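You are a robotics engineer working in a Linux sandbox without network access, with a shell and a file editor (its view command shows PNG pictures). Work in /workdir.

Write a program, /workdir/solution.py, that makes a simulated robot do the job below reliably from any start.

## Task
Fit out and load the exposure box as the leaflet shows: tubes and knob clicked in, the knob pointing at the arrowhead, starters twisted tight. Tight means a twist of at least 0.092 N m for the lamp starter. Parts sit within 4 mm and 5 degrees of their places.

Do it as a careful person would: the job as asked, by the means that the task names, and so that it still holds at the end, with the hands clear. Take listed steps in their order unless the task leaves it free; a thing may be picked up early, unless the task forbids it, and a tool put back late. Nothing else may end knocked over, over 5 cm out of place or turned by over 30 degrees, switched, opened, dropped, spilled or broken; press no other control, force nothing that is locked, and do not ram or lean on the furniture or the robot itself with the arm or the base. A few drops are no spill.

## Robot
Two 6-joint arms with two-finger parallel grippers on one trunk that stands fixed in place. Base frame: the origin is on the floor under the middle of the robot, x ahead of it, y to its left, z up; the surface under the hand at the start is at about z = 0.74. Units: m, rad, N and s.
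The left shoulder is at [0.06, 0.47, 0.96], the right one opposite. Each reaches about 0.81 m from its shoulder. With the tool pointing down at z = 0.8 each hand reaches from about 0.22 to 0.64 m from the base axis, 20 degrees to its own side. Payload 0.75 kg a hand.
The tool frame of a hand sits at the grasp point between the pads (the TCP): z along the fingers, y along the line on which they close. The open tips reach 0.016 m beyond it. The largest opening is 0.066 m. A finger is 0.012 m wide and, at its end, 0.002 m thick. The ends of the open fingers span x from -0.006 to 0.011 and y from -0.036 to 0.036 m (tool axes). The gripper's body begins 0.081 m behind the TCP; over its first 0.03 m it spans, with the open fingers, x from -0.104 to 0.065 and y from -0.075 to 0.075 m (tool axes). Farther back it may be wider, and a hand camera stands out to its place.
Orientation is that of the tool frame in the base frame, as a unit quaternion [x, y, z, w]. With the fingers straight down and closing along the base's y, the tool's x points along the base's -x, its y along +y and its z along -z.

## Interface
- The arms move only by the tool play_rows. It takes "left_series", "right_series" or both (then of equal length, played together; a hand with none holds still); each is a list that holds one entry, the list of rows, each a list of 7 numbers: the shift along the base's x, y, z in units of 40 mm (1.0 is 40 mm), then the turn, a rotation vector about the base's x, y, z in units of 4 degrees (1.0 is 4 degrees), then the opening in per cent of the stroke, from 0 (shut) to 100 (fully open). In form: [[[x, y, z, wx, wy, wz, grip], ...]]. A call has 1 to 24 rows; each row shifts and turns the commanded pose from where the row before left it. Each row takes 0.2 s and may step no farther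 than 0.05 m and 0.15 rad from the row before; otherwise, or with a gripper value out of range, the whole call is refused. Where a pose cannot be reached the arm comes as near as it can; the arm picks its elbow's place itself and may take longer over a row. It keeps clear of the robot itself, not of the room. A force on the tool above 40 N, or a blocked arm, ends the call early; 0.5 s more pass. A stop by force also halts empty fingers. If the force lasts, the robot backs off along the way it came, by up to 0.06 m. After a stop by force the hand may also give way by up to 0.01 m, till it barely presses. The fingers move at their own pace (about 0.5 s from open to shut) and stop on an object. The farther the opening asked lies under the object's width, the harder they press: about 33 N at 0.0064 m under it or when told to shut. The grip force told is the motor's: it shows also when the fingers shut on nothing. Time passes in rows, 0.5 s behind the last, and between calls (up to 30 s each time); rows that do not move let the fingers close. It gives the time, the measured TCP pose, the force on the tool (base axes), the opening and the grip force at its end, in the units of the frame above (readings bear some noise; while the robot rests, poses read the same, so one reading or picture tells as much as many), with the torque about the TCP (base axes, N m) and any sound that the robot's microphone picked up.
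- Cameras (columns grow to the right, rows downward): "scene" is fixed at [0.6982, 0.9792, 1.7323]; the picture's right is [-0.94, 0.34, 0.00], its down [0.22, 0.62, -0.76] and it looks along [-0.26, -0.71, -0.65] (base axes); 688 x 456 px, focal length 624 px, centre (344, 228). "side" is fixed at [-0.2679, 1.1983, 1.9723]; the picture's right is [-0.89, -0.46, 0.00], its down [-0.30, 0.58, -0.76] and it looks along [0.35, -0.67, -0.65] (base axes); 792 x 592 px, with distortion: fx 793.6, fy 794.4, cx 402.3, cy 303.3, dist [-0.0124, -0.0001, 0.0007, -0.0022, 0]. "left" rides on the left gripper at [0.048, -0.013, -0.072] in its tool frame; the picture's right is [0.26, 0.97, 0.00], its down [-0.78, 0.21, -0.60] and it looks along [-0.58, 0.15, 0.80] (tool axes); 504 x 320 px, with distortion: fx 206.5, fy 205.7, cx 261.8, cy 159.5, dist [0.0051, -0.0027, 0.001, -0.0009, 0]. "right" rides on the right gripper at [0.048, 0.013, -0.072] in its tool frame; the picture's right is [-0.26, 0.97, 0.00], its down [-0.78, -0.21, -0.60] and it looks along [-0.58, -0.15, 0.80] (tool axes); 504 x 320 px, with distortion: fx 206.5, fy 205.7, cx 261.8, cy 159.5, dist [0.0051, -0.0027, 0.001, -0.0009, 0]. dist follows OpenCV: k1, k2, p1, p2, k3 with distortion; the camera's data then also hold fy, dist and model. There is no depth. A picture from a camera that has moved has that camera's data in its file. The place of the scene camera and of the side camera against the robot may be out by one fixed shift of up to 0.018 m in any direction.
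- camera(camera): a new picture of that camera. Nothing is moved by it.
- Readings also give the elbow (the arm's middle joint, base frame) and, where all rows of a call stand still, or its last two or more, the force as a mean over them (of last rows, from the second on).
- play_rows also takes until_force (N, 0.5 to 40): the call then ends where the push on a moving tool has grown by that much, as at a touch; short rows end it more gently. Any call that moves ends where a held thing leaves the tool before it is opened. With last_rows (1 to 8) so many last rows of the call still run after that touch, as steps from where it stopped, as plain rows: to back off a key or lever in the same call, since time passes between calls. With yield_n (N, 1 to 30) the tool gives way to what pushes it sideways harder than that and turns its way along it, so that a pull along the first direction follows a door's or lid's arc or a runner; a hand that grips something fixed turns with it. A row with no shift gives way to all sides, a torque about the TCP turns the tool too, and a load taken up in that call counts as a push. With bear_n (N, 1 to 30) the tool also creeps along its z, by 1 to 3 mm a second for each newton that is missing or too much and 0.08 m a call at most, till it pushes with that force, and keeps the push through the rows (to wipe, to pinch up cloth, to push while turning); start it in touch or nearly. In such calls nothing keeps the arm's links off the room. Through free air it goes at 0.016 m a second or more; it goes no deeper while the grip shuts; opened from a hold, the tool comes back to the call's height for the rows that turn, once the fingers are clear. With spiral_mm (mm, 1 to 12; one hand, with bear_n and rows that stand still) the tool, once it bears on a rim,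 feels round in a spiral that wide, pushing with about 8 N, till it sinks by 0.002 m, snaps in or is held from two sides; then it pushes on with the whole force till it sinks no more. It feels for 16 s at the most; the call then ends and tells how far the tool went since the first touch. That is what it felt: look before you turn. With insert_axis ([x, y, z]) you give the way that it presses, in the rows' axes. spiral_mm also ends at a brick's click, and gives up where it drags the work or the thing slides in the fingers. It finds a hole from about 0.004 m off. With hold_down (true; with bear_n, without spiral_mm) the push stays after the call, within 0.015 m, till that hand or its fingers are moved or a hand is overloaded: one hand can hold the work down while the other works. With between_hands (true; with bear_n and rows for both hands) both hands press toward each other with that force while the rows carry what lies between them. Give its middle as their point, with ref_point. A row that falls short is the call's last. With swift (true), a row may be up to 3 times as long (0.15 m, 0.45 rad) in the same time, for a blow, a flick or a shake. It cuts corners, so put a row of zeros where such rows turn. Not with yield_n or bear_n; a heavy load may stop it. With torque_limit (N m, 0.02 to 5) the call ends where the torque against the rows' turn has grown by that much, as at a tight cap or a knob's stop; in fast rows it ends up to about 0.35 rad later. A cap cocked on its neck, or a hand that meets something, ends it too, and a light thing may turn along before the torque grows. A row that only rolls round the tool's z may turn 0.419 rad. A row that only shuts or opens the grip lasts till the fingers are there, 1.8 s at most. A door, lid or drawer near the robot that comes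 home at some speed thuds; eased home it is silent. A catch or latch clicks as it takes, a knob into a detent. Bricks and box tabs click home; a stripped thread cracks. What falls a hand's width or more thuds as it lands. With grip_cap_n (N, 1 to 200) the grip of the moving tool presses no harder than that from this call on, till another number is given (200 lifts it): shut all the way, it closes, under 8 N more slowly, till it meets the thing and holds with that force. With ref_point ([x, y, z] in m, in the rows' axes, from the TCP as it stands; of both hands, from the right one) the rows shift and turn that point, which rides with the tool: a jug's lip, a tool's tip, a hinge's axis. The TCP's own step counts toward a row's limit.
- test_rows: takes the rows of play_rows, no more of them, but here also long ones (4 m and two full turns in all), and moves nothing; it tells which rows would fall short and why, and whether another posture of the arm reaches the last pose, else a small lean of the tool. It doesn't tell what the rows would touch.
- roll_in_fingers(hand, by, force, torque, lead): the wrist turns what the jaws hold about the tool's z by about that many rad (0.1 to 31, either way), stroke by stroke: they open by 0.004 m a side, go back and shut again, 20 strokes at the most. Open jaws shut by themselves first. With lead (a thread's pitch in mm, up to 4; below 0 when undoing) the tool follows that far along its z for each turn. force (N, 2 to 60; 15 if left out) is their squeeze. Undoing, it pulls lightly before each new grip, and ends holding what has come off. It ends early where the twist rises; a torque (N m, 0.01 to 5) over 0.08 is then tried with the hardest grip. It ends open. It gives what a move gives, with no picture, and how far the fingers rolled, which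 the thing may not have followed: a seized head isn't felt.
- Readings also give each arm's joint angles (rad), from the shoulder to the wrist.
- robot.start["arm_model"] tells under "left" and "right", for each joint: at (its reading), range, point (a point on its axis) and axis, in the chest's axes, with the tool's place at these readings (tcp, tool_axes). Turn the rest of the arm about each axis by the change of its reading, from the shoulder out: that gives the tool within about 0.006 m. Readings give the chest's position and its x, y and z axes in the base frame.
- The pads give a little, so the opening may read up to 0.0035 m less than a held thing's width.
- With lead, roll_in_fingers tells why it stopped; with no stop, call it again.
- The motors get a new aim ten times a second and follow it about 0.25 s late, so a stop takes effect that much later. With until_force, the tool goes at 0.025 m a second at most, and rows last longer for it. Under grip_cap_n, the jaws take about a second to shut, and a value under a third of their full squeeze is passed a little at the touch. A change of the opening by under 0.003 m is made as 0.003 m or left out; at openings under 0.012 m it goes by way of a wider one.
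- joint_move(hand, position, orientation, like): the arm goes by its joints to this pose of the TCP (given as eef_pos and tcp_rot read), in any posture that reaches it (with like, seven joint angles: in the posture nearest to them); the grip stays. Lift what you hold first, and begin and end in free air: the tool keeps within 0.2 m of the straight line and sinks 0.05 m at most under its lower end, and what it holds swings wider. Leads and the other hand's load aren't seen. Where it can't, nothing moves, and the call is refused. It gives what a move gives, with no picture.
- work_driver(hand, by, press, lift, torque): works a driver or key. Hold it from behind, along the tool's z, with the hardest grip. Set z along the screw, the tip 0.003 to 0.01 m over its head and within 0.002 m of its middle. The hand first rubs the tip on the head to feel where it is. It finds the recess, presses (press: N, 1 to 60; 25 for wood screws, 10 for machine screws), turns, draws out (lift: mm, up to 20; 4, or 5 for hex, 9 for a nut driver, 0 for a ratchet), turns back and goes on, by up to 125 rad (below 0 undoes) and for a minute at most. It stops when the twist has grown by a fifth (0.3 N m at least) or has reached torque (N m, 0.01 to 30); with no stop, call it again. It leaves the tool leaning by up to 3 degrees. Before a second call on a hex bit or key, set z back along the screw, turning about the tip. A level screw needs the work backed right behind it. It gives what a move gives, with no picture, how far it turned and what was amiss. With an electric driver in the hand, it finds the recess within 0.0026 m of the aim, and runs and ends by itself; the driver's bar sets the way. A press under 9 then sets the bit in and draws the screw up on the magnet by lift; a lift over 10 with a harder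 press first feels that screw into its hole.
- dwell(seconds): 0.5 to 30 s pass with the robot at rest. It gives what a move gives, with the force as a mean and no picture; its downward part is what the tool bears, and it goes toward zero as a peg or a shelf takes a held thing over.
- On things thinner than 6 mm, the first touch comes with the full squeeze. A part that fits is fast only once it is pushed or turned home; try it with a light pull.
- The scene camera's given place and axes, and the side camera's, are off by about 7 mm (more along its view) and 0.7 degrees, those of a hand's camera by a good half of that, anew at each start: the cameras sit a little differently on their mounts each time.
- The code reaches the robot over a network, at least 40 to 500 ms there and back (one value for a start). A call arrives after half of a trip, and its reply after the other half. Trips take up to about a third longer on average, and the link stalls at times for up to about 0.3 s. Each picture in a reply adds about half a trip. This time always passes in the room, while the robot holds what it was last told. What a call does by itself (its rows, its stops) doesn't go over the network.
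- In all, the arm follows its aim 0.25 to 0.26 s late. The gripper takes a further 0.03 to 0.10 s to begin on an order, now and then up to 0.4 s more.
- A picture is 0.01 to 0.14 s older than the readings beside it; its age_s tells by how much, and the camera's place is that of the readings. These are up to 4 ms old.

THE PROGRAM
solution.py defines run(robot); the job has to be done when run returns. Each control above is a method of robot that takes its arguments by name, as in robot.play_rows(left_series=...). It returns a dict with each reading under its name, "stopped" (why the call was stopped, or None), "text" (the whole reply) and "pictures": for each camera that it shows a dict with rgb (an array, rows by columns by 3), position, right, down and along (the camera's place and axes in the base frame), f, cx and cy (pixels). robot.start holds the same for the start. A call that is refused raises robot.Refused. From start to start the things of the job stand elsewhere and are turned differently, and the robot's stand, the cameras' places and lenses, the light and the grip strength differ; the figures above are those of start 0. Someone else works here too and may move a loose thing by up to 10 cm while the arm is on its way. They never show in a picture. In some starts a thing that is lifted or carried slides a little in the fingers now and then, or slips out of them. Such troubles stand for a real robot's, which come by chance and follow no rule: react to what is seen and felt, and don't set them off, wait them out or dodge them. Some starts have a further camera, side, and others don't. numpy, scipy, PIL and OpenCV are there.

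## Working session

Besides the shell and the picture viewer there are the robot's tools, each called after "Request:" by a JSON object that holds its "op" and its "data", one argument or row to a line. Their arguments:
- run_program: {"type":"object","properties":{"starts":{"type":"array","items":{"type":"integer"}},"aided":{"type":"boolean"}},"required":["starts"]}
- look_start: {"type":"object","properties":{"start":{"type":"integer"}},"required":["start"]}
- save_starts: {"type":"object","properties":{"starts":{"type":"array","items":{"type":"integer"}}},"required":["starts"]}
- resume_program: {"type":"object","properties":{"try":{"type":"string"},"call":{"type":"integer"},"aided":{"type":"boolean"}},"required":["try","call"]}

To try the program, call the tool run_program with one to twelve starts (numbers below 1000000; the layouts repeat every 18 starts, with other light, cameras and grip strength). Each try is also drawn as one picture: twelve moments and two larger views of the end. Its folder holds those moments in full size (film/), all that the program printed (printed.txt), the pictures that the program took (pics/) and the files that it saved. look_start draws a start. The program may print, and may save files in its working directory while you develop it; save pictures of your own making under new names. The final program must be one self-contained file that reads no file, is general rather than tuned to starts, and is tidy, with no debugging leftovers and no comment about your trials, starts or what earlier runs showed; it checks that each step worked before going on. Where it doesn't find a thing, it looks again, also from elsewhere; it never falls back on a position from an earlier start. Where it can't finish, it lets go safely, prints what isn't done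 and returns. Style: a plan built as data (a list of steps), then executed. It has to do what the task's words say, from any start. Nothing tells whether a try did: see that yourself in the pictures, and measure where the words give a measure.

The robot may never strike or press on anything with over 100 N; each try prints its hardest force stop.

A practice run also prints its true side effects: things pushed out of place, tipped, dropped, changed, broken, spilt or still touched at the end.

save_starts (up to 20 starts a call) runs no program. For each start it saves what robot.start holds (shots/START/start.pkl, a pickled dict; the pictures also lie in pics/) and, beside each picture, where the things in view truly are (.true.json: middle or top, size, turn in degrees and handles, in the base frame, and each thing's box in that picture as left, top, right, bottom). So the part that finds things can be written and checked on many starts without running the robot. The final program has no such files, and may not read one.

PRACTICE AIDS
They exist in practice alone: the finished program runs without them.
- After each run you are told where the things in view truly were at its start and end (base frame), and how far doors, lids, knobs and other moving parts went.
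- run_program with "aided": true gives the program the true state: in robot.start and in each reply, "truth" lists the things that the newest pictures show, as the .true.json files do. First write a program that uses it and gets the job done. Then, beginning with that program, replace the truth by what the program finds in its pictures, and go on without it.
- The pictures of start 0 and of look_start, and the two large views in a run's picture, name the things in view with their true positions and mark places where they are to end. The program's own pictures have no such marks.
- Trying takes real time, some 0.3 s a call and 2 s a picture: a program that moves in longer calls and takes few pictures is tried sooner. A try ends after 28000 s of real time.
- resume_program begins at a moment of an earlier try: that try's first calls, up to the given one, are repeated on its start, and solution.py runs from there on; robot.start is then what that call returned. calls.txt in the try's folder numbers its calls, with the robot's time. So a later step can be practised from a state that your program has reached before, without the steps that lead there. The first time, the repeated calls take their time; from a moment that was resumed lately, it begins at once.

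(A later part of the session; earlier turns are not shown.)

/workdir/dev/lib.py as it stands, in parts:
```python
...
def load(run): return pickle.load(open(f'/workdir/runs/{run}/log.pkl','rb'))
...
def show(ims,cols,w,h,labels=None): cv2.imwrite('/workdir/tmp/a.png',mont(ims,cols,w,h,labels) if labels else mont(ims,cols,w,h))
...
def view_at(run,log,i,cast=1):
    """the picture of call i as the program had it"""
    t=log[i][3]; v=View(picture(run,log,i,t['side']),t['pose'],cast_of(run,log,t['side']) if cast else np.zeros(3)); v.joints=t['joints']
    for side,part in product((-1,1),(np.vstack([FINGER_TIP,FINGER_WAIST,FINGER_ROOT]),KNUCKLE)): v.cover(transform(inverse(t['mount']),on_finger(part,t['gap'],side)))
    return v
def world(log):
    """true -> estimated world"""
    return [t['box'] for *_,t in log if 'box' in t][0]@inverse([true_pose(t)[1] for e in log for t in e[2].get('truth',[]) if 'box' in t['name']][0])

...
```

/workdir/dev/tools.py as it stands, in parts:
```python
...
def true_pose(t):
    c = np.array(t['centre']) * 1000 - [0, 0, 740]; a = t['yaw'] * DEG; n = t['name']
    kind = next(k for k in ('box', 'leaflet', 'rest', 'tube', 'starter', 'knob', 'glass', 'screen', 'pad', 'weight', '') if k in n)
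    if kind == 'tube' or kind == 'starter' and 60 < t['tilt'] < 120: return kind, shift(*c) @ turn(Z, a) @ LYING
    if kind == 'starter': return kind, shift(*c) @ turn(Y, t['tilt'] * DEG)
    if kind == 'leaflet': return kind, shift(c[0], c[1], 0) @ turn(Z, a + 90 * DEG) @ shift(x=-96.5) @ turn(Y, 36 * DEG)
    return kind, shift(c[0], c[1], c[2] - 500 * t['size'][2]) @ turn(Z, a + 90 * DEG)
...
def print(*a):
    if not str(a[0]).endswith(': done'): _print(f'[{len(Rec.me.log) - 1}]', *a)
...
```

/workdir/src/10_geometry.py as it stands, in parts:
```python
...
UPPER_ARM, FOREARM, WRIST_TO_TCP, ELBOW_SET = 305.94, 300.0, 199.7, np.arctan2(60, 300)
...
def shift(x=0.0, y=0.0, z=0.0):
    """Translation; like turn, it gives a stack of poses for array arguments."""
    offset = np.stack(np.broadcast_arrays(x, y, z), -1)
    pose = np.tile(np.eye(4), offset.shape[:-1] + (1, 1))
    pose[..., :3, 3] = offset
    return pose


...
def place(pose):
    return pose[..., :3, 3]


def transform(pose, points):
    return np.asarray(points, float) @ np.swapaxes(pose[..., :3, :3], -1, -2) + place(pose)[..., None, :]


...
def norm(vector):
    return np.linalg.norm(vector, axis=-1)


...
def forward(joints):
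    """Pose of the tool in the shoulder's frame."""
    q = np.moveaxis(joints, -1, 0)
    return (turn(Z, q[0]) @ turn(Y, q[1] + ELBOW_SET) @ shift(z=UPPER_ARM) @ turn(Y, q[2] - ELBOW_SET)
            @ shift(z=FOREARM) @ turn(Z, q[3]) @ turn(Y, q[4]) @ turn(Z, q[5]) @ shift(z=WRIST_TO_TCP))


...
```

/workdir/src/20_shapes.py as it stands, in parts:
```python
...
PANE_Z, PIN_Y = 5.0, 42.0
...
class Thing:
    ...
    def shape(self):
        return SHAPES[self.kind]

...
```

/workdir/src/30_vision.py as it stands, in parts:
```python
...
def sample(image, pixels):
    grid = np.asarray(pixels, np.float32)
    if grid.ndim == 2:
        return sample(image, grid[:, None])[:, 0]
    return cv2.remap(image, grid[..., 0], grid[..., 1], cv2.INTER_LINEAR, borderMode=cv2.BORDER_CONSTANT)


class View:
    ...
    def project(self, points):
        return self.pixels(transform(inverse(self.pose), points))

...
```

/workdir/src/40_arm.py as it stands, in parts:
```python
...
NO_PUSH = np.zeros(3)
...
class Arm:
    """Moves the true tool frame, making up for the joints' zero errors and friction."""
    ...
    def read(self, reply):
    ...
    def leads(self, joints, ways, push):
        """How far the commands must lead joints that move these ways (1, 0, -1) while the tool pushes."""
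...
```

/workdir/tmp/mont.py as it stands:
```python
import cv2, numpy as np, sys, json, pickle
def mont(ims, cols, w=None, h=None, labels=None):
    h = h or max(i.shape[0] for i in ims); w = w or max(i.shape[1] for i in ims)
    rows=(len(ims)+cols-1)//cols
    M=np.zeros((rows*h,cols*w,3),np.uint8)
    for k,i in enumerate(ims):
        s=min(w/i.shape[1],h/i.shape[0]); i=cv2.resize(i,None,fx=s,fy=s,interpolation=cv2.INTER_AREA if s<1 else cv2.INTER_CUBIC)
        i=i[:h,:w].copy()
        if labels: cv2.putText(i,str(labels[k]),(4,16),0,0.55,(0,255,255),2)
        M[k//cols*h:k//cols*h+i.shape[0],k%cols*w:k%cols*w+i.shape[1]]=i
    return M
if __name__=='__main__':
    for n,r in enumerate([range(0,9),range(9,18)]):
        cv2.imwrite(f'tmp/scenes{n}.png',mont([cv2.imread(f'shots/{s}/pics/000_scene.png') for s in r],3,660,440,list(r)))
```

View /workdir/tmp/a.png

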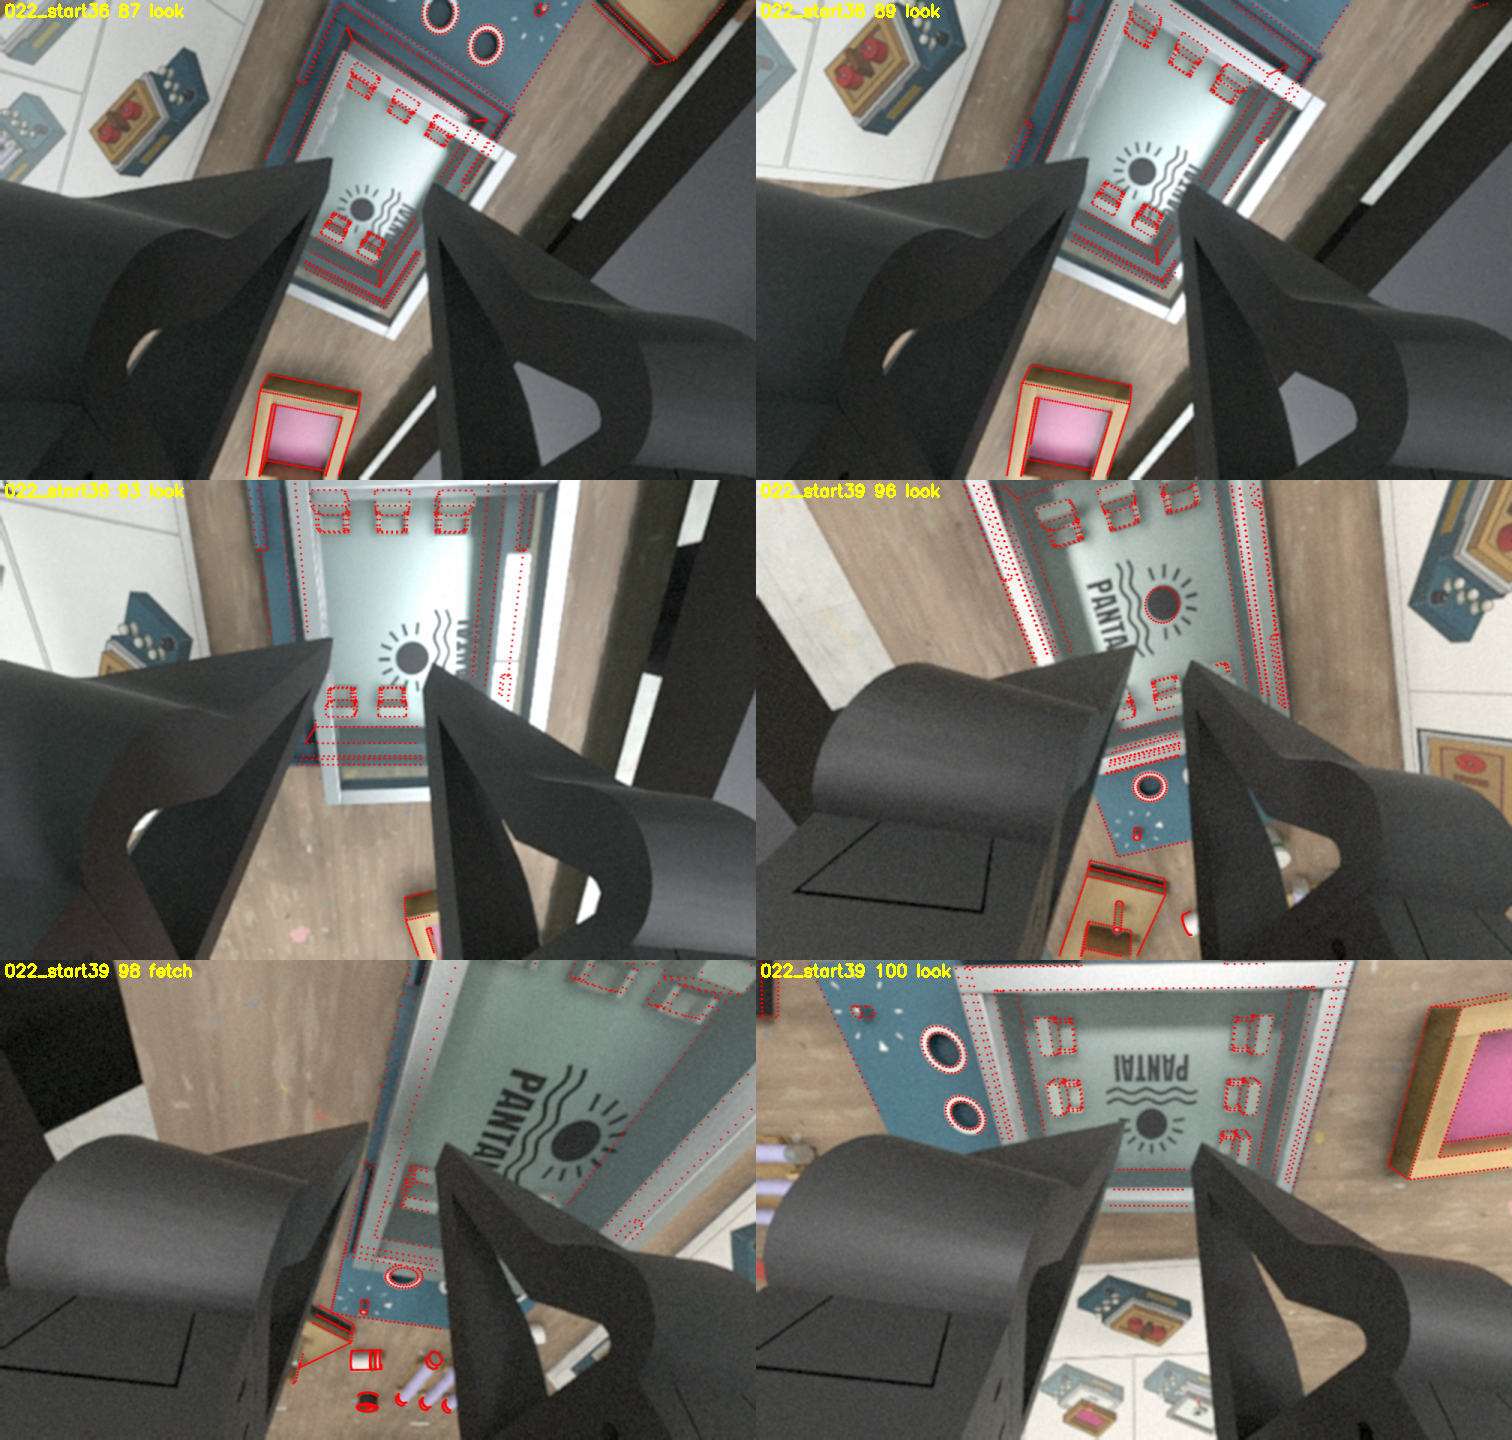

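View /workdir/runs/022_start42/film.png

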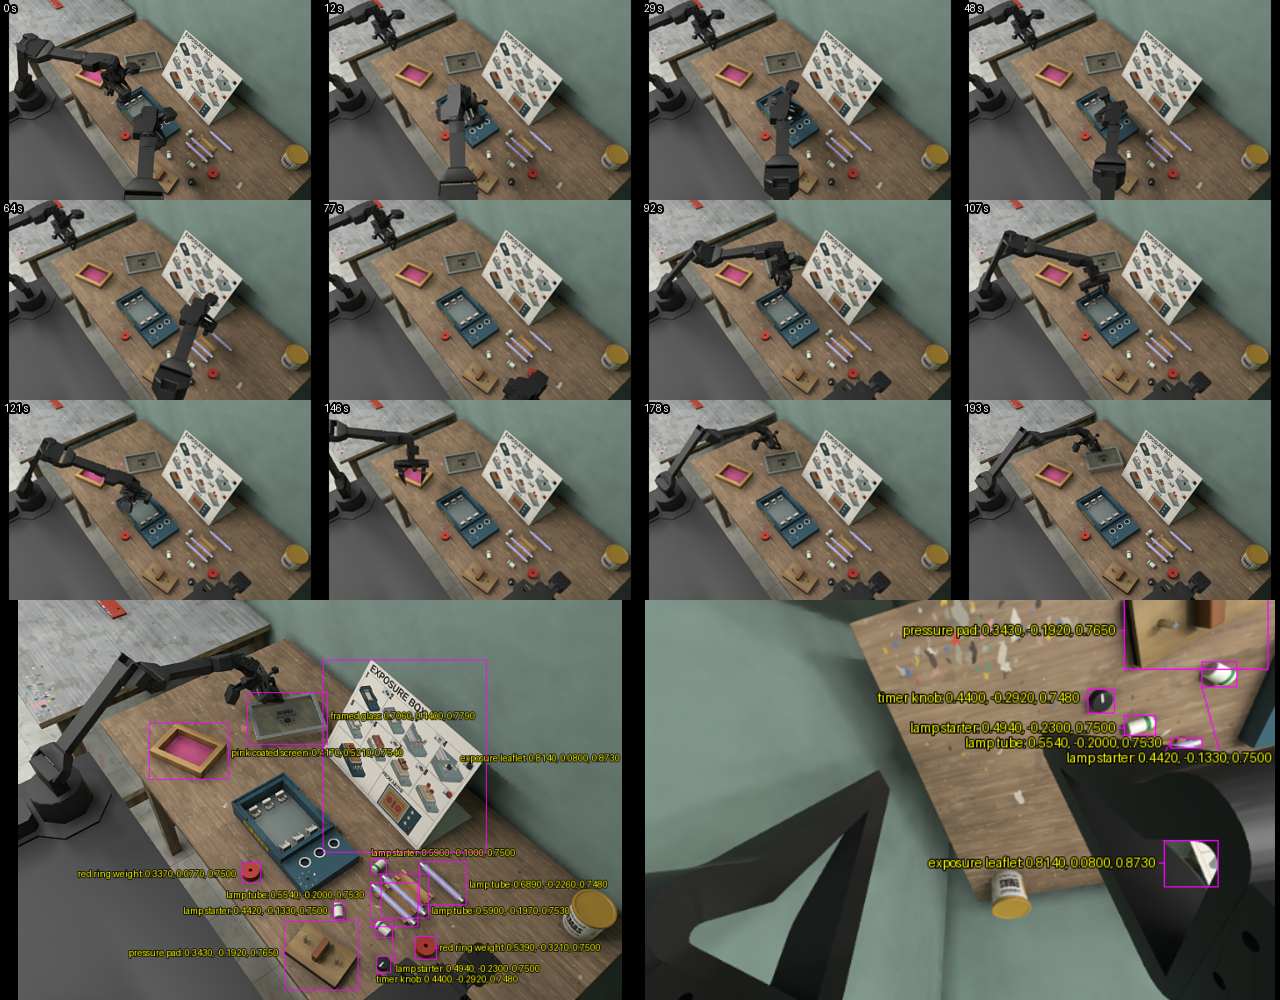

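```bash
cd /workdir; cat > tmp/t81.py <<'E'
exec(open('/workdir/dev/lib.py').read())
np.set_printoptions(precision=3)
# shoulder lag when lifting, against the load moment
rows=[]
for run in sorted(os.listdir('runs')):
    if run<'017' or not os.path.exists(f'runs/{run}/log.pkl'): continue
    try: log=load(run)
    except Exception: continue
    prev={}
    for i,(n,kw,r,t) in enumerate(log):
        if n!='play_rows' or 'aims' not in t: continue
        s=t['side']; q=t['joints']; p=prev.get(s); prev[s]=q
        if p is None or np.any(t.get('push',0)): continue
        if t['aims'][-1][1]<p[1]-0.03 and ('lift_out' in t['stack'] or r['stopped'] or 'let_go' in t['stack']):
            P=forward(q); rr=norm(place(P)[:2]); hw=norm(place(P@shift(z=-130))[:2]); el=UPPER_ARM*np.sin(q[1]+ELBOW_SET)
            hr=norm(place(P@t['held'][1])[:2]) if t['held'] else 0
            if hw>540 or (t['held'] and t['held'][0]=='glass' and hw>480): rows.append((round(hw),round(el),round(hr),t['held'] and t['held'][0],run,i,t['stack'][-4],round(1000*(q[1]-t['aims'][-1][1])),round(1000*(p[1]-q[1])),np.round(r[s+'_contact_force']),bool(r['stopped'])))
for r in sorted(rows,key=lambda r:r[0]): print(*r)
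E
python tmp/t81.py | tail -70
```

```text
585 288 530 glass 021_start39 95 lay_in 35 2 [-10.   8.  -2.] False
585 283 0 None 021_start39 96 let_go 52 42 [-2.  2. -6.] False
586 291 600 tube 017_start0 95 let_go 32 3 [ -7. -11.   2.] False
586 283 0 None 017_start0 97 let_go 60 68 [-1. -1. -5.] False
586 291 600 tube 018_start18 116 let_go 37 -2 [-3. -1.  2.] False
586 284 0 None 018_start18 118 let_go 61 67 [-1. -1. -6.] False
586 276 0 None 018_start34 241 let_go 55 61 [-1.  0. -6.] False
586 276 0 None 022_start47 109 let_go 45 57 [-1.  0. -6.] False
587 291 601 tube 017_start0 96 click_in 32 0 [ -8. -13.   0.] False
587 291 602 tube 018_start18 117 click_in 37 0 [-10. -15.   1.] False
587 283 614 starter 018_start34 240 twist_tight 34 0 [ 9. 11. -0.] False
588 283 615 starter 018_start34 239 let_go 34 2 [13. 15.  2.] False
588 278 0 None 020_start38 287 let_go 50 63 [ 1. -0. -6.] False
588 284 615 starter 020_start49 333 twist_tight 36 0 [-4. -6. -1.] False
588 278 0 None 020_start49 334 let_go 67 49 [ 4.  4. -6.] False
589 293 587 starter 018_start34 309 let_go 38 -2 [-10. -15.  -0.] False
589 293 587 starter 018_start34 310 twist_tight 38 0 [6. 9. 0.] False
589 289 0 None 018_start34 311 let_go 59 39 [-0.  0. -6.] False
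589 286 610 starter 020_start38 286 twist_tight 36 0 [ 6.  5. -1.] False
590 280 623 weight 017_start8 485 let_go 35 1 [-12. -18.  -4.] False
590 274 0 None 017_start8 487 let_go 48 45 [-5. -6. -5.] False
590 290 610 tube 020_start38 81 lift_out 61 37 [-3. -1. -6.] False
591 280 626 weight 017_start8 486 carry_out 36 -1 [6. 9. 1.] False
591 298 590 tube 018_start34 142 let_go 36 0 [-4. -7. -4.] False
591 298 590 tube 018_start34 143 set_down 36 0 [ 2.  8. -4.] False
592 274 0 None 018_start30 210 let_go 58 66 [ 0.  0. -6.] False
593 270 0 None 017_start3 428 let_go 48 61 [-3. -2. -6.] False
593 283 641 starter 018_start30 208 let_go 36 0 [ 4.  4. -1.] False
593 283 641 starter 018_start30 209 twist_tight 36 0 [ 2.  2. -2.] False
594 278 647 weight 017_start3 426 let_go 36 0 [ 8.  8. -1.] False
594 278 647 weight 017_start3 427 carry_out 36 0 [-4. -5. -2.] False
594 275 0 None 018_start29 360 let_go 53 71 [-1. -3. -6.] False
594 274 0 None 020_start38 247 let_go 54 70 [-3. -2. -6.] False
595 293 0 None 018_start34 144 let_go 62 63 [ 7. 22. -4.] False
595 283 644 starter 020_start38 246 twist_tight 36 0 [ 9.  8. -0.] False
596 284 648 starter 018_start29 358 let_go 36 0 [3. 4. 1.] False
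596 284 648 starter 018_start29 359 twist_tight 36 0 [ 3.  4. -2.] False
596 281 646 starter 019_start20 123 trials 64 27 [-15. -12.   1.] True
598 295 618 tube 020_start49 169 lift_out 66 33 [ 9.  3. -6.] False
598 291 626 glass 022_start42 83 lower_into 135 0 [-7. -1. -1.] True
599 283 667 starter 019_start29 163 main 45 10 [-2.  2.  4.] True
600 291 633 glass 022_start42 82 lift_out 93 28 [ 28.   4. -14.] False
600 291 626 glass 022_start42 84 lower_into 133 2 [ 7.  2. -2.] True
603 293 659 tube 017_start8 128 let_go 43 -7 [-18. -26.  -1.] False
603 295 637 glass 018_start29 828 set_down 40 0 [14.  1.  0.] False
603 291 629 glass 022_start42 85 lift_out 114 1 [ 25.   4. -22.] False
603 291 628 glass 022_start42 86 set_down 100 0 [ 6.  1. -2.] True
604 293 661 tube 017_start8 129 click_in 45 -2 [-3. -4. -0.] False
604 285 658 pad 017_start8 426 let_go 37 0 [-10. -13.  -3.] False
604 285 659 pad 017_start8 427 carry_out 37 0 [-4. -6. -3.] False
604 279 0 None 017_start8 428 let_go 51 49 [-2. -4. -6.] False
604 295 638 glass 018_start29 827 let_go 40 -4 [-25.  -1.  -3.] False
605 290 641 glass 022_start42 87 set_down 91 9 [-2. -1. -2.] True
606 287 0 None 017_start8 130 let_go 73 63 [-2. -1. -6.] False
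608 285 665 weight 018_start34 537 let_go 37 0 [ -7. -16.  -4.] False
608 285 666 weight 018_start34 538 carry_out 37 0 [-2. -5. -2.] False
609 281 0 None 018_start34 539 let_go 58 37 [ 0.  1. -6.] False
610 297 0 None 020_start49 252 let_go 13 27 [-4. -4. -0.] False
611 299 642 starter 020_start49 251 twist_tight 36 0 [8. 9. 0.] False
612 298 0 None 018_start29 829 let_go 143 -38 [-7. -0. -3.] False
613 288 0 None 018_start29 256 let_go 47 68 [ 0.  0. -6.] False
614 293 669 starter 018_start24 255 let_go 37 0 [ 0.  1. -2.] False
614 293 669 starter 018_start24 256 twist_tight 37 0 [ 3. -3. -2.] False
614 288 0 None 018_start24 257 let_go 59 58 [-0.  2. -7.] False
614 294 666 starter 018_start29 254 let_go 36 1 [ 3. -2. -0.] False
614 294 666 starter 018_start29 255 twist_tight 36 0 [ 6. -5. -0.] False
614 301 621 glass 021_start42 83 lower_into 387 3 [ 9.  1. -1.] True
616 301 627 glass 021_start42 82 lift_out 84 19 [ 32.   4. -14.] False
618 301 625 glass 021_start42 84 lift_out 100 0 [ 21.   3. -16.] False
624 298 678 weight 020_start38 783 lay_in 63 -1 [-3. -3. -7.] False
```

```bash
cd /workdir; python tmp/t81.py | grep -E "(glass|weight|pad|screen) .* (lift_out|lower_into|set_down|close_on|fetch|clear_hands)" | tail -40
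```

```text
482 217 535 glass 022_start47 118 lift_out 62 41 [  1.  -0. -10.] False
482 218 535 glass 022_start47 207 lift_out 61 42 [  0.   0. -11.] False
484 220 535 glass 022_start47 140 lift_out 68 35 [  1.   0. -10.] False
492 245 510 glass 021_start36 80 lift_out 71 27 [ -1.  -0. -11.] False
496 243 514 glass 022_start36 80 lift_out 71 38 [  0.   1. -11.] False
516 256 588 glass 021_start39 80 lift_out 70 28 [ -1.  -0. -10.] False
518 254 592 glass 022_start39 81 lift_out 70 40 [  0.   0. -11.] False
520 261 597 glass 020_start49 575 set_down 32 0 [10. -1. -3.] False
529 264 589 glass 020_start49 439 lift_out 68 29 [  3.  -0. -10.] False
532 269 599 glass 020_start49 693 set_down 33 0 [-3. -1. -1.] False
533 267 589 glass 020_start49 586 lift_out 73 24 [  2.  -1. -12.] False
538 270 592 glass 020_start49 704 lift_out 74 23 [  2.   1. -10.] False
541 268 543 pad 020_start38 582 set_down 29 2 [ 0.  0. -6.] False
542 265 609 glass 018_start29 516 set_down 33 2 [ 3. -1. -2.] False
543 256 487 glass 020_start49 568 lift_out 58 32 [-2.  1. -9.] False
548 266 615 glass 018_start29 620 set_down 33 0 [-2. -0. -1.] False
548 268 615 glass 018_start29 724 set_down 33 2 [ 1.  1. -1.] False
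550 278 551 weight 018_start34 555 set_down 35 0 [ 1.  2. -2.] False
550 252 566 pad 020_start38 727 lift_out 54 30 [ 1. -0. -8.] False
559 265 501 glass 020_start49 686 lift_out 47 40 [ -2.   1. -10.] False
561 274 600 glass 021_start47 93 lift_out 66 33 [ 13.   0. -10.] False
562 273 603 glass 022_start47 95 lift_out 72 40 [  0.   0. -10.] False
563 283 550 weight 020_start49 790 lift_out 63 34 [-2.  2. -9.] False
564 275 550 glass 020_start38 391 lift_out 71 28 [ 4. -0. -9.] False
565 283 489 glass 020_start53 313 lift_out 64 33 [  9.  -4. -10.] False
572 276 568 pad 020_start38 576 lift_out 59 19 [ 1.  0. -8.] False
573 276 568 pad 020_start53 487 lift_out 65 12 [-2.  4. -7.] False
598 291 626 glass 022_start42 83 lower_into 135 0 [-7. -1. -1.] True
600 291 633 glass 022_start42 82 lift_out 93 28 [ 28.   4. -14.] False
600 291 626 glass 022_start42 84 lower_into 133 2 [ 7.  2. -2.] True
603 295 637 glass 018_start29 828 set_down 40 0 [14.  1.  0.] False
603 291 629 glass 022_start42 85 lift_out 114 1 [ 25.   4. -22.] False
603 291 628 glass 022_start42 86 set_down 100 0 [ 6.  1. -2.] True
605 290 641 glass 022_start42 87 set_down 91 9 [-2. -1. -2.] True
614 301 621 glass 021_start42 83 lower_into 387 3 [ 9.  1. -1.] True
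616 301 627 glass 021_start42 82 lift_out 84 19 [ 32.   4. -14.] False
618 301 625 glass 021_start42 84 lift_out 100 0 [ 21.   3. -16.] False
```

```bash
cd /workdir; cat > tmp/t82.py <<'E'
exec(open('/workdir/dev/lib.py').read())
np.set_printoptions(precision=1)
# shoulder lag (command - joint) at the end of lifting moves with empty hand / loads, regress on levers
rows=[]
for run in sorted(os.listdir('runs')):
    if run<'017' or not os.path.exists(f'runs/{run}/log.pkl'): continue
    try: log=load(run)
    except Exception: continue
    prev={}; pa={}
    for i,(n,kw,r,t) in enumerate(log):
        if n!='play_rows' or 'aims' not in t: continue
        s=t['side']; q=t['joints']; p=prev.get(s); prev[s]=q
        if p is None or np.any(t.get('push',0)) or r['stopped'] or 'path' not in t: continue
        path=t['path']; way=np.sign(path[-1][1]-(path[-2][1] if len(path)>1 else p[1]))
        if abs(q[1]-p[1])<0.02 or not ({'lift_out','let_go','travel'}&set(t['stack'])): continue
        P=forward(q); hw=norm(place(P@shift(z=-130))[:2]); el=UPPER_ARM*np.sin(q[1]+ELBOW_SET); wr=norm(place(P@shift(z=-WRIST_TO_TCP))[:2])
        hr=norm(place(P@t['held'][1])[:2]) if t['held'] else 0
        rows.append((way,el,wr,hw,hr,t['held'] and t['held'][0],1000*(q[1]-t['aims'][-1][1]),run))
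for way in(-1,1):
    R=[r for r in rows if r[0]==way]
    A=np.array([[r[1],r[3]]+[r[4]*(r[5]==k) for k in('glass','screen','pad','weight')]+[1000] for r in R])/1000; b=np.array([r[6] for r in R])
    x=least_squares(lambda x:A@x-b,np.zeros(A.shape[1]),loss='soft_l1',f_scale=5).x; print(way,len(R),x,np.median(abs(A@x-b)))
E
python tmp/t82.py; python - <<'E'
import glob,json
for k in range(18):
    T={}
    for f in glob.glob(f'/workdir/shots/{k}/pics/*.true.json'):
        for t in json.load(open(f))['things']: T[t['name'],tuple(round(c,2) for c in t['centre'])]=t
    o=[]
    for t in T.values():
        c=t['centre']
        if any(w in t['name'] for w in('glass','screen')): o.append(f"{t['name'][:6]} ({c[0]:.2f},{c[1]:.2f}) r={((c[0]-.06)**2+(c[1]-.47)**2)**.5:.3f} yaw {t['yaw']:.0f}")
        if any(w in t['name'] for w in('weight','pad')): o.append(f"{t['name'][:3]} r={((c[0]-.06)**2+(abs(c[1])-.47)**2)**.5:.3f}")
    print(k,*sorted(o))
E
```

```text
-1 1192 [95.9  3.  30.7 -2.  13.5 18.  24.8] 4.374828539267975
1 1070 [ 99.3 -88.6   7.7  -5.3   2.    7.3  26.1] 6.1097922652493
0 framed (0.56,0.32) r=0.520 yaw -170 pink c (0.29,0.37) r=0.247 yaw 105 pre r=0.248 red r=0.202 red r=0.431
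1 framed (0.54,0.39) r=0.485 yaw 14 pink c (0.29,0.30) r=0.286 yaw -114 pre r=0.262 red r=0.204 red r=0.339
2 framed (0.61,0.40) r=0.556 yaw 145 pink c (0.37,0.37) r=0.324 yaw -78 pre r=0.395 red r=0.306 red r=0.321
3 framed (0.65,0.42) r=0.591 yaw 77 pink c (0.43,0.40) r=0.375 yaw -81 pre r=0.353 red r=0.256 red r=0.590
4 framed (0.60,0.40) r=0.541 yaw -150 pink c (0.34,0.36) r=0.299 yaw -167 pre r=0.369 red r=0.302 red r=0.387
5 framed (0.67,0.44) r=0.607 yaw -150 pink c (0.34,0.36) r=0.297 yaw -61 pre r=0.370 red r=0.308 red r=0.331
6 framed (0.70,0.44) r=0.642 yaw 157 pink c (0.42,0.52) r=0.360 yaw 114 pre r=0.397 red r=0.481 red r=0.502
7 framed (0.57,0.38) r=0.521 yaw -99 pink c (0.35,0.36) r=0.312 yaw 59 pre r=0.265 red r=0.299 red r=0.465
8 framed (0.55,0.42) r=0.494 yaw -126 pink c (0.28,0.45) r=0.222 yaw -89 pre r=0.255 red r=0.236 red r=0.405
9 framed (0.57,0.32) r=0.532 yaw 144 pink c (0.34,0.23) r=0.365 yaw -70 pre r=0.235 red r=0.236 red r=0.496
10 framed (0.56,0.47) r=0.497 yaw -117 pink c (0.33,0.39) r=0.285 yaw -71 pre r=0.337 red r=0.267 red r=0.501
11 framed (0.66,0.43) r=0.601 yaw 13 pink c (0.42,0.38) r=0.367 yaw -75 pre r=0.387 red r=0.270 red r=0.432
12 framed (0.61,0.50) r=0.551 yaw -46 pink c (0.36,0.43) r=0.306 yaw 68 pre r=0.356 red r=0.324 red r=0.508
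13 framed (0.65,0.49) r=0.591 yaw 70 pink c (0.43,0.48) r=0.366 yaw -103 pre r=0.369 red r=0.262 red r=0.476
14 framed (0.60,0.47) r=0.542 yaw -112 pink c (0.40,0.36) r=0.357 yaw -84 pre r=0.407 red r=0.268 red r=0.499
15 framed (0.58,0.47) r=0.523 yaw -60 pink c (0.34,0.44) r=0.280 yaw -13 pre r=0.387 red r=0.275 red r=0.636
16 framed (0.50,0.42) r=0.446 yaw -89 pink c (0.28,0.46) r=0.225 yaw -71 pre r=0.439 red r=0.208 red r=0.308
17 framed (0.52,0.29) r=0.496 yaw 84 pink c (0.31,0.41) r=0.252 yaw -8 pre r=0.238 red r=0.254 red r=0.411
```

```bash
cd /workdir; python dev/tr.py 022_start47 93 134; cat tmp/t66.py; python tmp/t66.py 022_start47 022_start39
```

```text
93 l close_on>glide (643.8,503.6,22.0) err(-2.4,-1.1,-2.2) F(-4,-1,5) g25.0
94 l fetch>close_on>grip (643.9,503.9,21.5) F(6,0,8) g11.5
95 l lift_out>glide (644.3,503.1,46.1) err(0.4,-0.8,-0.5) F(0,0,-10) g11.5 held(662.3,432.3,24.2) true(660.9,433.7,23.0) 0 yaw103/103
96 l lower_into>travel (557.8,149.9,97.1) err(-1.4,-3.9,1.4)
97 l lower_into>glide (558.9,151.3,80.1) err(-0.3,-2.5,0.3) F(-11,6,-1) g11.5 held(486.0,149.3,57.4) true(487.2,149.9,55.0) 1 yaw0/0
98 l lower_into>look_in_hand seen(-0.0,0.0,0.0) inhand(0.9,0.7,1.1)(-0.5,-0.0,0.2) est-true(-0.4,0.0,1.2) tilt1.0
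99 l settle>nudge (559.5,153.8,75.6) err(-0.7,1.6,-4.3) F(15,-9,-3) g11.8 held(487.5,152.6,51.3) true(487.1,152.9,50.0) 2 yaw0/0
100 l settle>glide (560.8,151.6,82.0) err(-0.2,-0.7,2.8) F(-19,10,-3) g11.8 held(488.4,150.4,58.9) true(488.2,149.9,57.0) 1 yaw0/0
101 l rub_in>glide (559.6,152.0,68.9) err(-1.4,-0.3,1.1) F(-2,0,6) g11.8 held(487.0,151.0,46.5) true(487.2,150.9,46.0) 0 yaw0/0
102 l rub_in>glide (559.8,152.4,68.6) err(-3.2,-2.0,0.8) push0 F(-29,9,1) g11.8 held(487.0,151.6,46.6) true(487.2,150.9,46.0) 0 yaw0/-0
103 l rub_in>glide (557.3,151.9,69.0) err(-1.8,1.6,1.3) push-0 F(24,-7,-6) g11.8 held(484.6,150.6,47.0) true(485.2,150.9,46.0) 0 yaw0/0
104 l rub_in>glide (559.8,151.4,69.5) err(-3.2,1.1,1.8) push-0 F(-12,6,-3) g11.8 held(486.8,150.6,48.4) true(487.2,150.9,47.0) 1 yaw0/0 STOP stopped in row 5 (left hand): the force on the tool passed i
105 l rub_in>glide (559.7,151.5,69.4) err(0.7,-2.8,1.6) push0 F(31,-19,-10) g11.8 held(487.0,150.5,47.1) true(487.2,150.9,46.0) 0 yaw0/0
106 l rub_in>glide (559.8,151.9,69.3) err(-1.2,-0.5,1.5) F(-4,4,-8) g11.8 held(487.2,150.8,47.0) true(487.2,150.9,46.0) 0 yaw0/0
107 l relax>glide (560.3,151.9,72.7) err(0.4,0.0,3.4) F(-19,11,-10) g11.8 held(487.6,150.8,50.6) true(487.2,150.9,50.0) 1 yaw0/0
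108 l lay_in>let_go>grip (563.2,146.3,81.9) F(9,-6,-4) g18.0 held(490.9,144.3,58.5) true(487.2,150.9,46.0) 0 yaw0/0
109 l let_go>glide (570.9,141.1,154.5) err(7.7,-5.2,22.6) F(-1,0,-6) g17.7
110 l look>travel (486.1,126.2,199.3) err(6.0,-1.1,14.5)
111 l misfit>look seen(0.9,0.6,-0.6) misfit 1.1 -1.6 -2.0 | -1.8 -1.2 -0.5 offset 2.7 -1.3 rub 0 leg ('left', 14, 10, 2, ([487., 150.,  44.]), ([486., 152.,  46.]), True)
112 l fetch>travel (414.2,147.9,117.3) err(0.5,-0.5,0.2)
113 l main>fetch
114 l close_on>glide (417.4,146.1,91.8) err(1.4,-1.4,0.0) F(-7,7,2) g24.8
115 l settle>nudge (416.1,146.8,91.7) err(0.1,-0.8,0.0) F(-2,1,-3) g24.8
116 l close_on>glide (416.0,147.0,68.3) err(-0.0,-0.6,0.5) F(2,-1,9) g24.5
117 l fetch>close_on>grip (415.4,146.6,68.1) F(2,-2,11) g11.5
118 l lift_out>glide (416.8,145.5,94.5) err(1.4,-1.1,1.4) F(1,-0,-10) g11.5 held(489.9,149.0,69.9) true(488.2,149.9,71.0) 0 yaw0/0
119 l lower_into>travel (413.5,147.9,100.2) err(0.3,0.3,1.9)
120 l lower_into>glide (411.0,149.1,79.7) err(-2.1,1.5,-2.6) F(2,-1,0) g11.5 held(483.9,153.8,54.5) true(483.1,153.9,57.0) 2 yaw0/0
121 l lower_into>look_in_hand seen(0.1,0.4,-0.4) inhand(0.9,0.2,-1.2)(0.8,0.8,-0.3) est-true(0.9,0.8,-1.2) tilt2.0
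122 l settle>glide (415.7,145.8,79.2) err(0.3,-0.8,0.5) F(4,-4,-3) g11.5 held(489.3,150.1,56.6) true(488.2,149.9,57.0) 0 yaw0/0
123 l settle>nudge (416.1,146.8,78.9) err(0.6,0.2,-0.3) F(0,-1,-5) g11.5 held(489.6,151.0,56.3) true(488.2,150.9,57.0) 0 yaw0/0
124 l rub_in>glide (415.9,146.6,69.7) err(0.4,-0.1,2.5) F(-0,1,5) g11.8 held(489.6,151.0,47.6) true(487.2,150.9,49.0) 2 yaw0/0
125 l rub_in>glide (415.7,146.5,69.0) err(0.3,-0.2,1.8) F(-13,12,2) g11.8 held(489.4,150.9,46.6) true(487.2,150.9,49.0) 2 yaw0/0
126 l rub_in>glide (415.3,145.9,68.5) err(-0.1,-0.7,1.3) F(-3,2,10) g11.8 held(488.9,150.2,45.9) true(487.2,150.9,49.0) 2 yaw0/0
127 l rub_in>glide (415.7,146.8,68.0) err(0.2,0.1,0.8) F(1,-2,13) g11.8 held(489.3,151.2,45.6) true(487.2,150.9,49.0) 2 yaw0/0
128 l rub_in>glide (415.6,146.2,69.0) err(0.1,-0.5,1.8) F(-8,8,9) g11.8 held(489.2,150.5,46.7) true(487.2,150.9,49.0) 2 yaw0/0
129 l rub_in>glide (415.7,146.9,68.0) err(0.3,0.2,0.8) F(-7,5,9) g11.8 held(489.3,151.3,45.4) true(487.2,150.9,49.0) 2 yaw0/0
130 l relax>glide (415.5,146.7,69.0) err(-0.3,-0.2,1.0) F(-3,2,-0) g11.8 held(489.0,151.0,46.2) true(487.2,150.9,49.0) 2 yaw0/0
131 l lay_in>let_go>grip (415.0,146.2,69.0) F(1,-2,1) g17.7 held(488.5,150.5,46.1) true(486.2,150.9,46.0) 0 yaw0/0
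132 l let_go>glide (413.5,145.6,115.1) err(-1.5,-0.6,-3.8) F(-0,-0,-7) g17.7
133 l look>travel (474.9,132.1,180.3) err(-0.7,1.8,-0.1)
134 l misfit>look seen(0.1,-0.5,0.4) misfit 1.3 -1.1 -1.7 | -0.4 -0.4 -0.3 offset -2.6 2.4 rub 1 leg ('left', 14, 10, 1, ([487., 151.,  44.]), ([486., 152.,  46.]), True)
# replay the check of lay_in parts
exec(open('/workdir/dev/lib.py').read())
np.set_printoptions(precision=1)
for run in sys.argv[1:]:
    log=load(run); W=world(log)
    for i,(n,kw,r,t) in enumerate(log):
        if 'misfit' in t and t['thing'][0] in('glass','screen','pad','weight'):
            k=t['thing'][0]; T=[(W@true_pose(x)[1],x['tilt']) for x in r['truth'] if true_pose(x)[0]==k]; M,tl=min(T,key=lambda M:norm(place(M[0])-place(t['goal'])))
            print(run,i,k,'measured',t['misfit']*[1,1,1,1/DEG,1/DEG,1/DEG],'true',err_of(M,t['goal'])[[0,1,2,5]],tl,'in room',place(M)-place(t['goal']))
022_start47 111 glass measured [ 1.1 -1.6 -2.  -1.8 -1.2 -0.5] true [ 1. -1. -0. -0.] 0 in room [ 1. -1. -0.]
022_start47 134 glass measured [ 1.3 -1.1 -1.7 -0.4 -0.4 -0.3] true [ 0. -1.  0. -0.] 0 in room [ 0. -1.  0.]
022_start47 156 glass measured [-0.8  1.5 -0.3 -1.9 -0.1 -0.7] true [-1.  1.  0. -0.] 0 in room [-1.  1.  0.]
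022_start47 179 glass measured [-0.  -0.5 -2.2 -0.7 -0.3 -0.3] true [-1.  0.  0. -0.] 0 in room [-1. -0.  0.]
022_start47 200 glass measured [ 0.1 -0.4 -2.1 -0.6 -0.3 -0.3] true [-1.  0.  0. -0.] 0 in room [-1. -0.  0.]
022_start47 222 glass measured [ 0.9 -0.8  0.1 -2.3 -0.2 -0.9] true [ 1. -1.  0. -0.] 0 in room [ 1. -1.  0.]
022_start47 244 glass measured [-1.6  0.9  2.4 -0.3 -0.7 -0.2] true [-1. -1.  0. -0.] 0 in room [-1. -1.  0.]
022_start47 266 screen measured [ 0.7  1.1 -0.7 -0.3  0.1  0.2] true [-1. -1.  0. -0.] 0 in room [1. 1. 0.]
022_start47 302 pad measured [-0.2  0.8  0.4  1.1 -0.2 -0.1] true [ 0.3  0.9  0.7 -0.2] 0 in room [0.3 0.9 0.7]
022_start47 337 weight measured [ 0.9 -0.1  0.  -0.2  0.3  1.4] true [ 3.2  2.3 -0.2 38. ] 0 in room [ 3.6 -1.6 -0.2]
022_start47 370 weight measured [-0.2  0.1  1.2 -0.   0.  -0. ] true [ -0.1   0.6   0.9 -82. ] 0 in room [0.5 0.4 0.9]
022_start39 96 glass measured [ 0.3 -0.1  0.2 -1.7 -1.2 -0.4] true [-0. -1.  0. -0.] 0 in room [ 0. -1.  0.]
```

```bash
cd /workdir; cat > tmp/t83.py <<'E'
exec(open('/workdir/dev/lib.py').read())
np.set_printoptions(precision=0)
class R: start=pickle.load(open('/workdir/shots/0/start.pkl','rb'))
for run in sorted(os.listdir('runs')):
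    if run<'014' or not os.path.exists(f'runs/{run}/log.pkl'): continue
    try: log=load(run)
    except Exception: continue
    for i,(n,kw,r,t) in enumerate(log):
        if n!='play_rows' or not r['stopped'] or 'aims' not in t: continue
        s=t['side']; a=Arm(R,s); a.held=t['held'] and Thing(*t['held'])
        for j in range(i+1,min(i+8,len(log))):
            u=log[j][3]
            if log[j][2].get('stopped'): break
            if 'path' in u and u['side']==s and ({'travel','let_go','clear_hands'}&set(u['stack'][-4:])):
                print(run,i,t['stack'][-4],t['held'] and t['held'][0],r['stopped'][28:60],'->',j-i,u['stack'][-4],'err',1000*(u['joints']-u['path'][-1]),'sag',1000*a.leads(t['joints'],np.zeros(6),NO_PUSH),'F',np.round(r[s+'_contact_force'])); break
E
python tmp/t83.py
```

```text
018_start20 79 fetch None ): the held thing left the tool; -> 4 fetch err [  1.   2. -23.  -5.  11.  -1.] sag [  0. -36. -16.  -1.  -2.   0.] F [2. 1. 2.]
018_start20 158 fetch None ): the force on the tool passed  -> 4 fetch err [ 2. -6. -1.  3. -1.  3.] sag [  0. -35. -15.  -1.  -1.   0.] F [-16.  -8.   1.]
019_start18 138 main starter ): it sank and bears again, or i -> 3 set_down err [ 0. -1. -1.  1. -4. -1.] sag [ -0. -32. -14.   0.   1.  -0.] F [1. 1. 4.]
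019_start18 161 main knob ): it sank and bears again, or i -> 1 lower_into err [  4. -12. -11.  -2.  -5.   5.] sag [  0. -23. -11.  -0.  -1.   0.] F [-1.  0.  4.]
019_start20 183 main starter ): it sank and bears again, or i -> 3 set_down err [  1.  -5.  -5. -19.   1.  15.] sag [  0. -35. -16.   1.  -5.   0.] F [-8. -6.  4.]
019_start20 213 main knob ): it sank and bears again, or i -> 1 lower_into err [ -2. -16. -27.   7.   6.  -3.] sag [  0. -32. -14.  -3.  -0.   0.] F [2. 3. 2.]
019_start34 157 main starter ): it sank and bears again, or i -> 3 set_down err [  6. -11. -12. -21.  16.  10.] sag [ -0. -35. -16.   1.  -3.   0.] F [-8. -8. -1.]
019_start34 230 main knob ): it sank and bears again, or i -> 2 lower_into err [ -1. -10.  -8.  -6.  -0.  -2.] sag [  0. -30. -14.  -5.  -1.  -0.] F [2. 4. 2.]
020_start38 580 set_down pad : the force on the tool passed i -> 3 let_go err [  0. -17. -25.  -1.   1.   4.] sag [ -0. -35. -15.  -1.  -0.  -0.] F [-2.  4.  4.]
020_start49 682 lower_into glass : the force on the tool passed i -> 6 set_down err [  2.  -4. -11.   8.  16.  -6.] sag [ -0. -41. -18.  -5.   2.  -1.] F [-3.  1.  1.]
022_start36 81 lower_into glass ): the held thing left the tool; -> 1 lower_into err [ -0. -38.  -7.   6. -15.  -1.] sag [  0. -40. -21.   8.  -2.   0.] F [-2.  4. -2.]
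022_start47 104 rub_in glass : the force on the tool passed i -> 5 let_go err [  0. -12. -46.  -5.   7.  -4.] sag [  0. -44. -19. -14.   2.  -4.] F [-12.   6.  -3.]
```

```bash
cd /workdir; cat > tmp/t84.py <<'E'
exec(open('/workdir/dev/lib.py').read())
# collect glass views with truth
D=[]
for run in sorted(os.listdir('runs')):
    if run<'017' or not os.path.exists(f'runs/{run}/log.pkl'): continue
    try: log=load(run); W=world(log)
    except Exception: continue
    for i,(n,kw,r,t) in enumerate(log):
        if n!='camera' or 'things' not in t or i<20: continue
        T=[(true_pose(x),x['tilt']) for x in r.get('truth',[])]
        G=[(W@M,tl) for (k,M),tl in T if k=='glass']
        if not G or t['held'] and t['held'][0]=='glass': continue
        D.append((run,i,G[0][0],G[0][1],[(k,W@M) for (k,M),tl in T]))
pickle.dump(D,open('tmp/glassviews.pkl','wb')); print(len(D))
ims=[];lab=[]
g=np.stack(np.meshgrid(np.arange(50,-50,-.25),np.arange(60,-60,-.25),PANE_Z,indexing='ij'),-1)[:,:,0]
for run,i,tp in[('022_start39',98,0),('022_start39',100,0),('022_start36',76,0),('022_start47',113,0)]:
    log=load(run); v=view_at(run,log,i); M=[d[2] for d in D if d[:2]==(run,i)][0]
    im=sample(v.rgb,v.project(transform(M,g)))[...,::-1].clip(0,255).astype(np.uint8).copy()
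    for x in range(-40,50,10): cv2.line(im,(0,(50-x)*4),(8 if x else 20,(50-x)*4),(0,0,255)); cv2.putText(im,str(x),(10,(50-x)*4+4),0,.35,(0,0,255))
    for y in range(-50,60,10): cv2.line(im,((60-y)*4,0),((60-y)*4,8),(0,0,255)); cv2.putText(im,str(y),((60-y)*4-8,20),0,.35,(0,0,255))
    ims.append(im)
show(ims,2,720,600)
E
python tmp/t84.py
```

```text
1812
```

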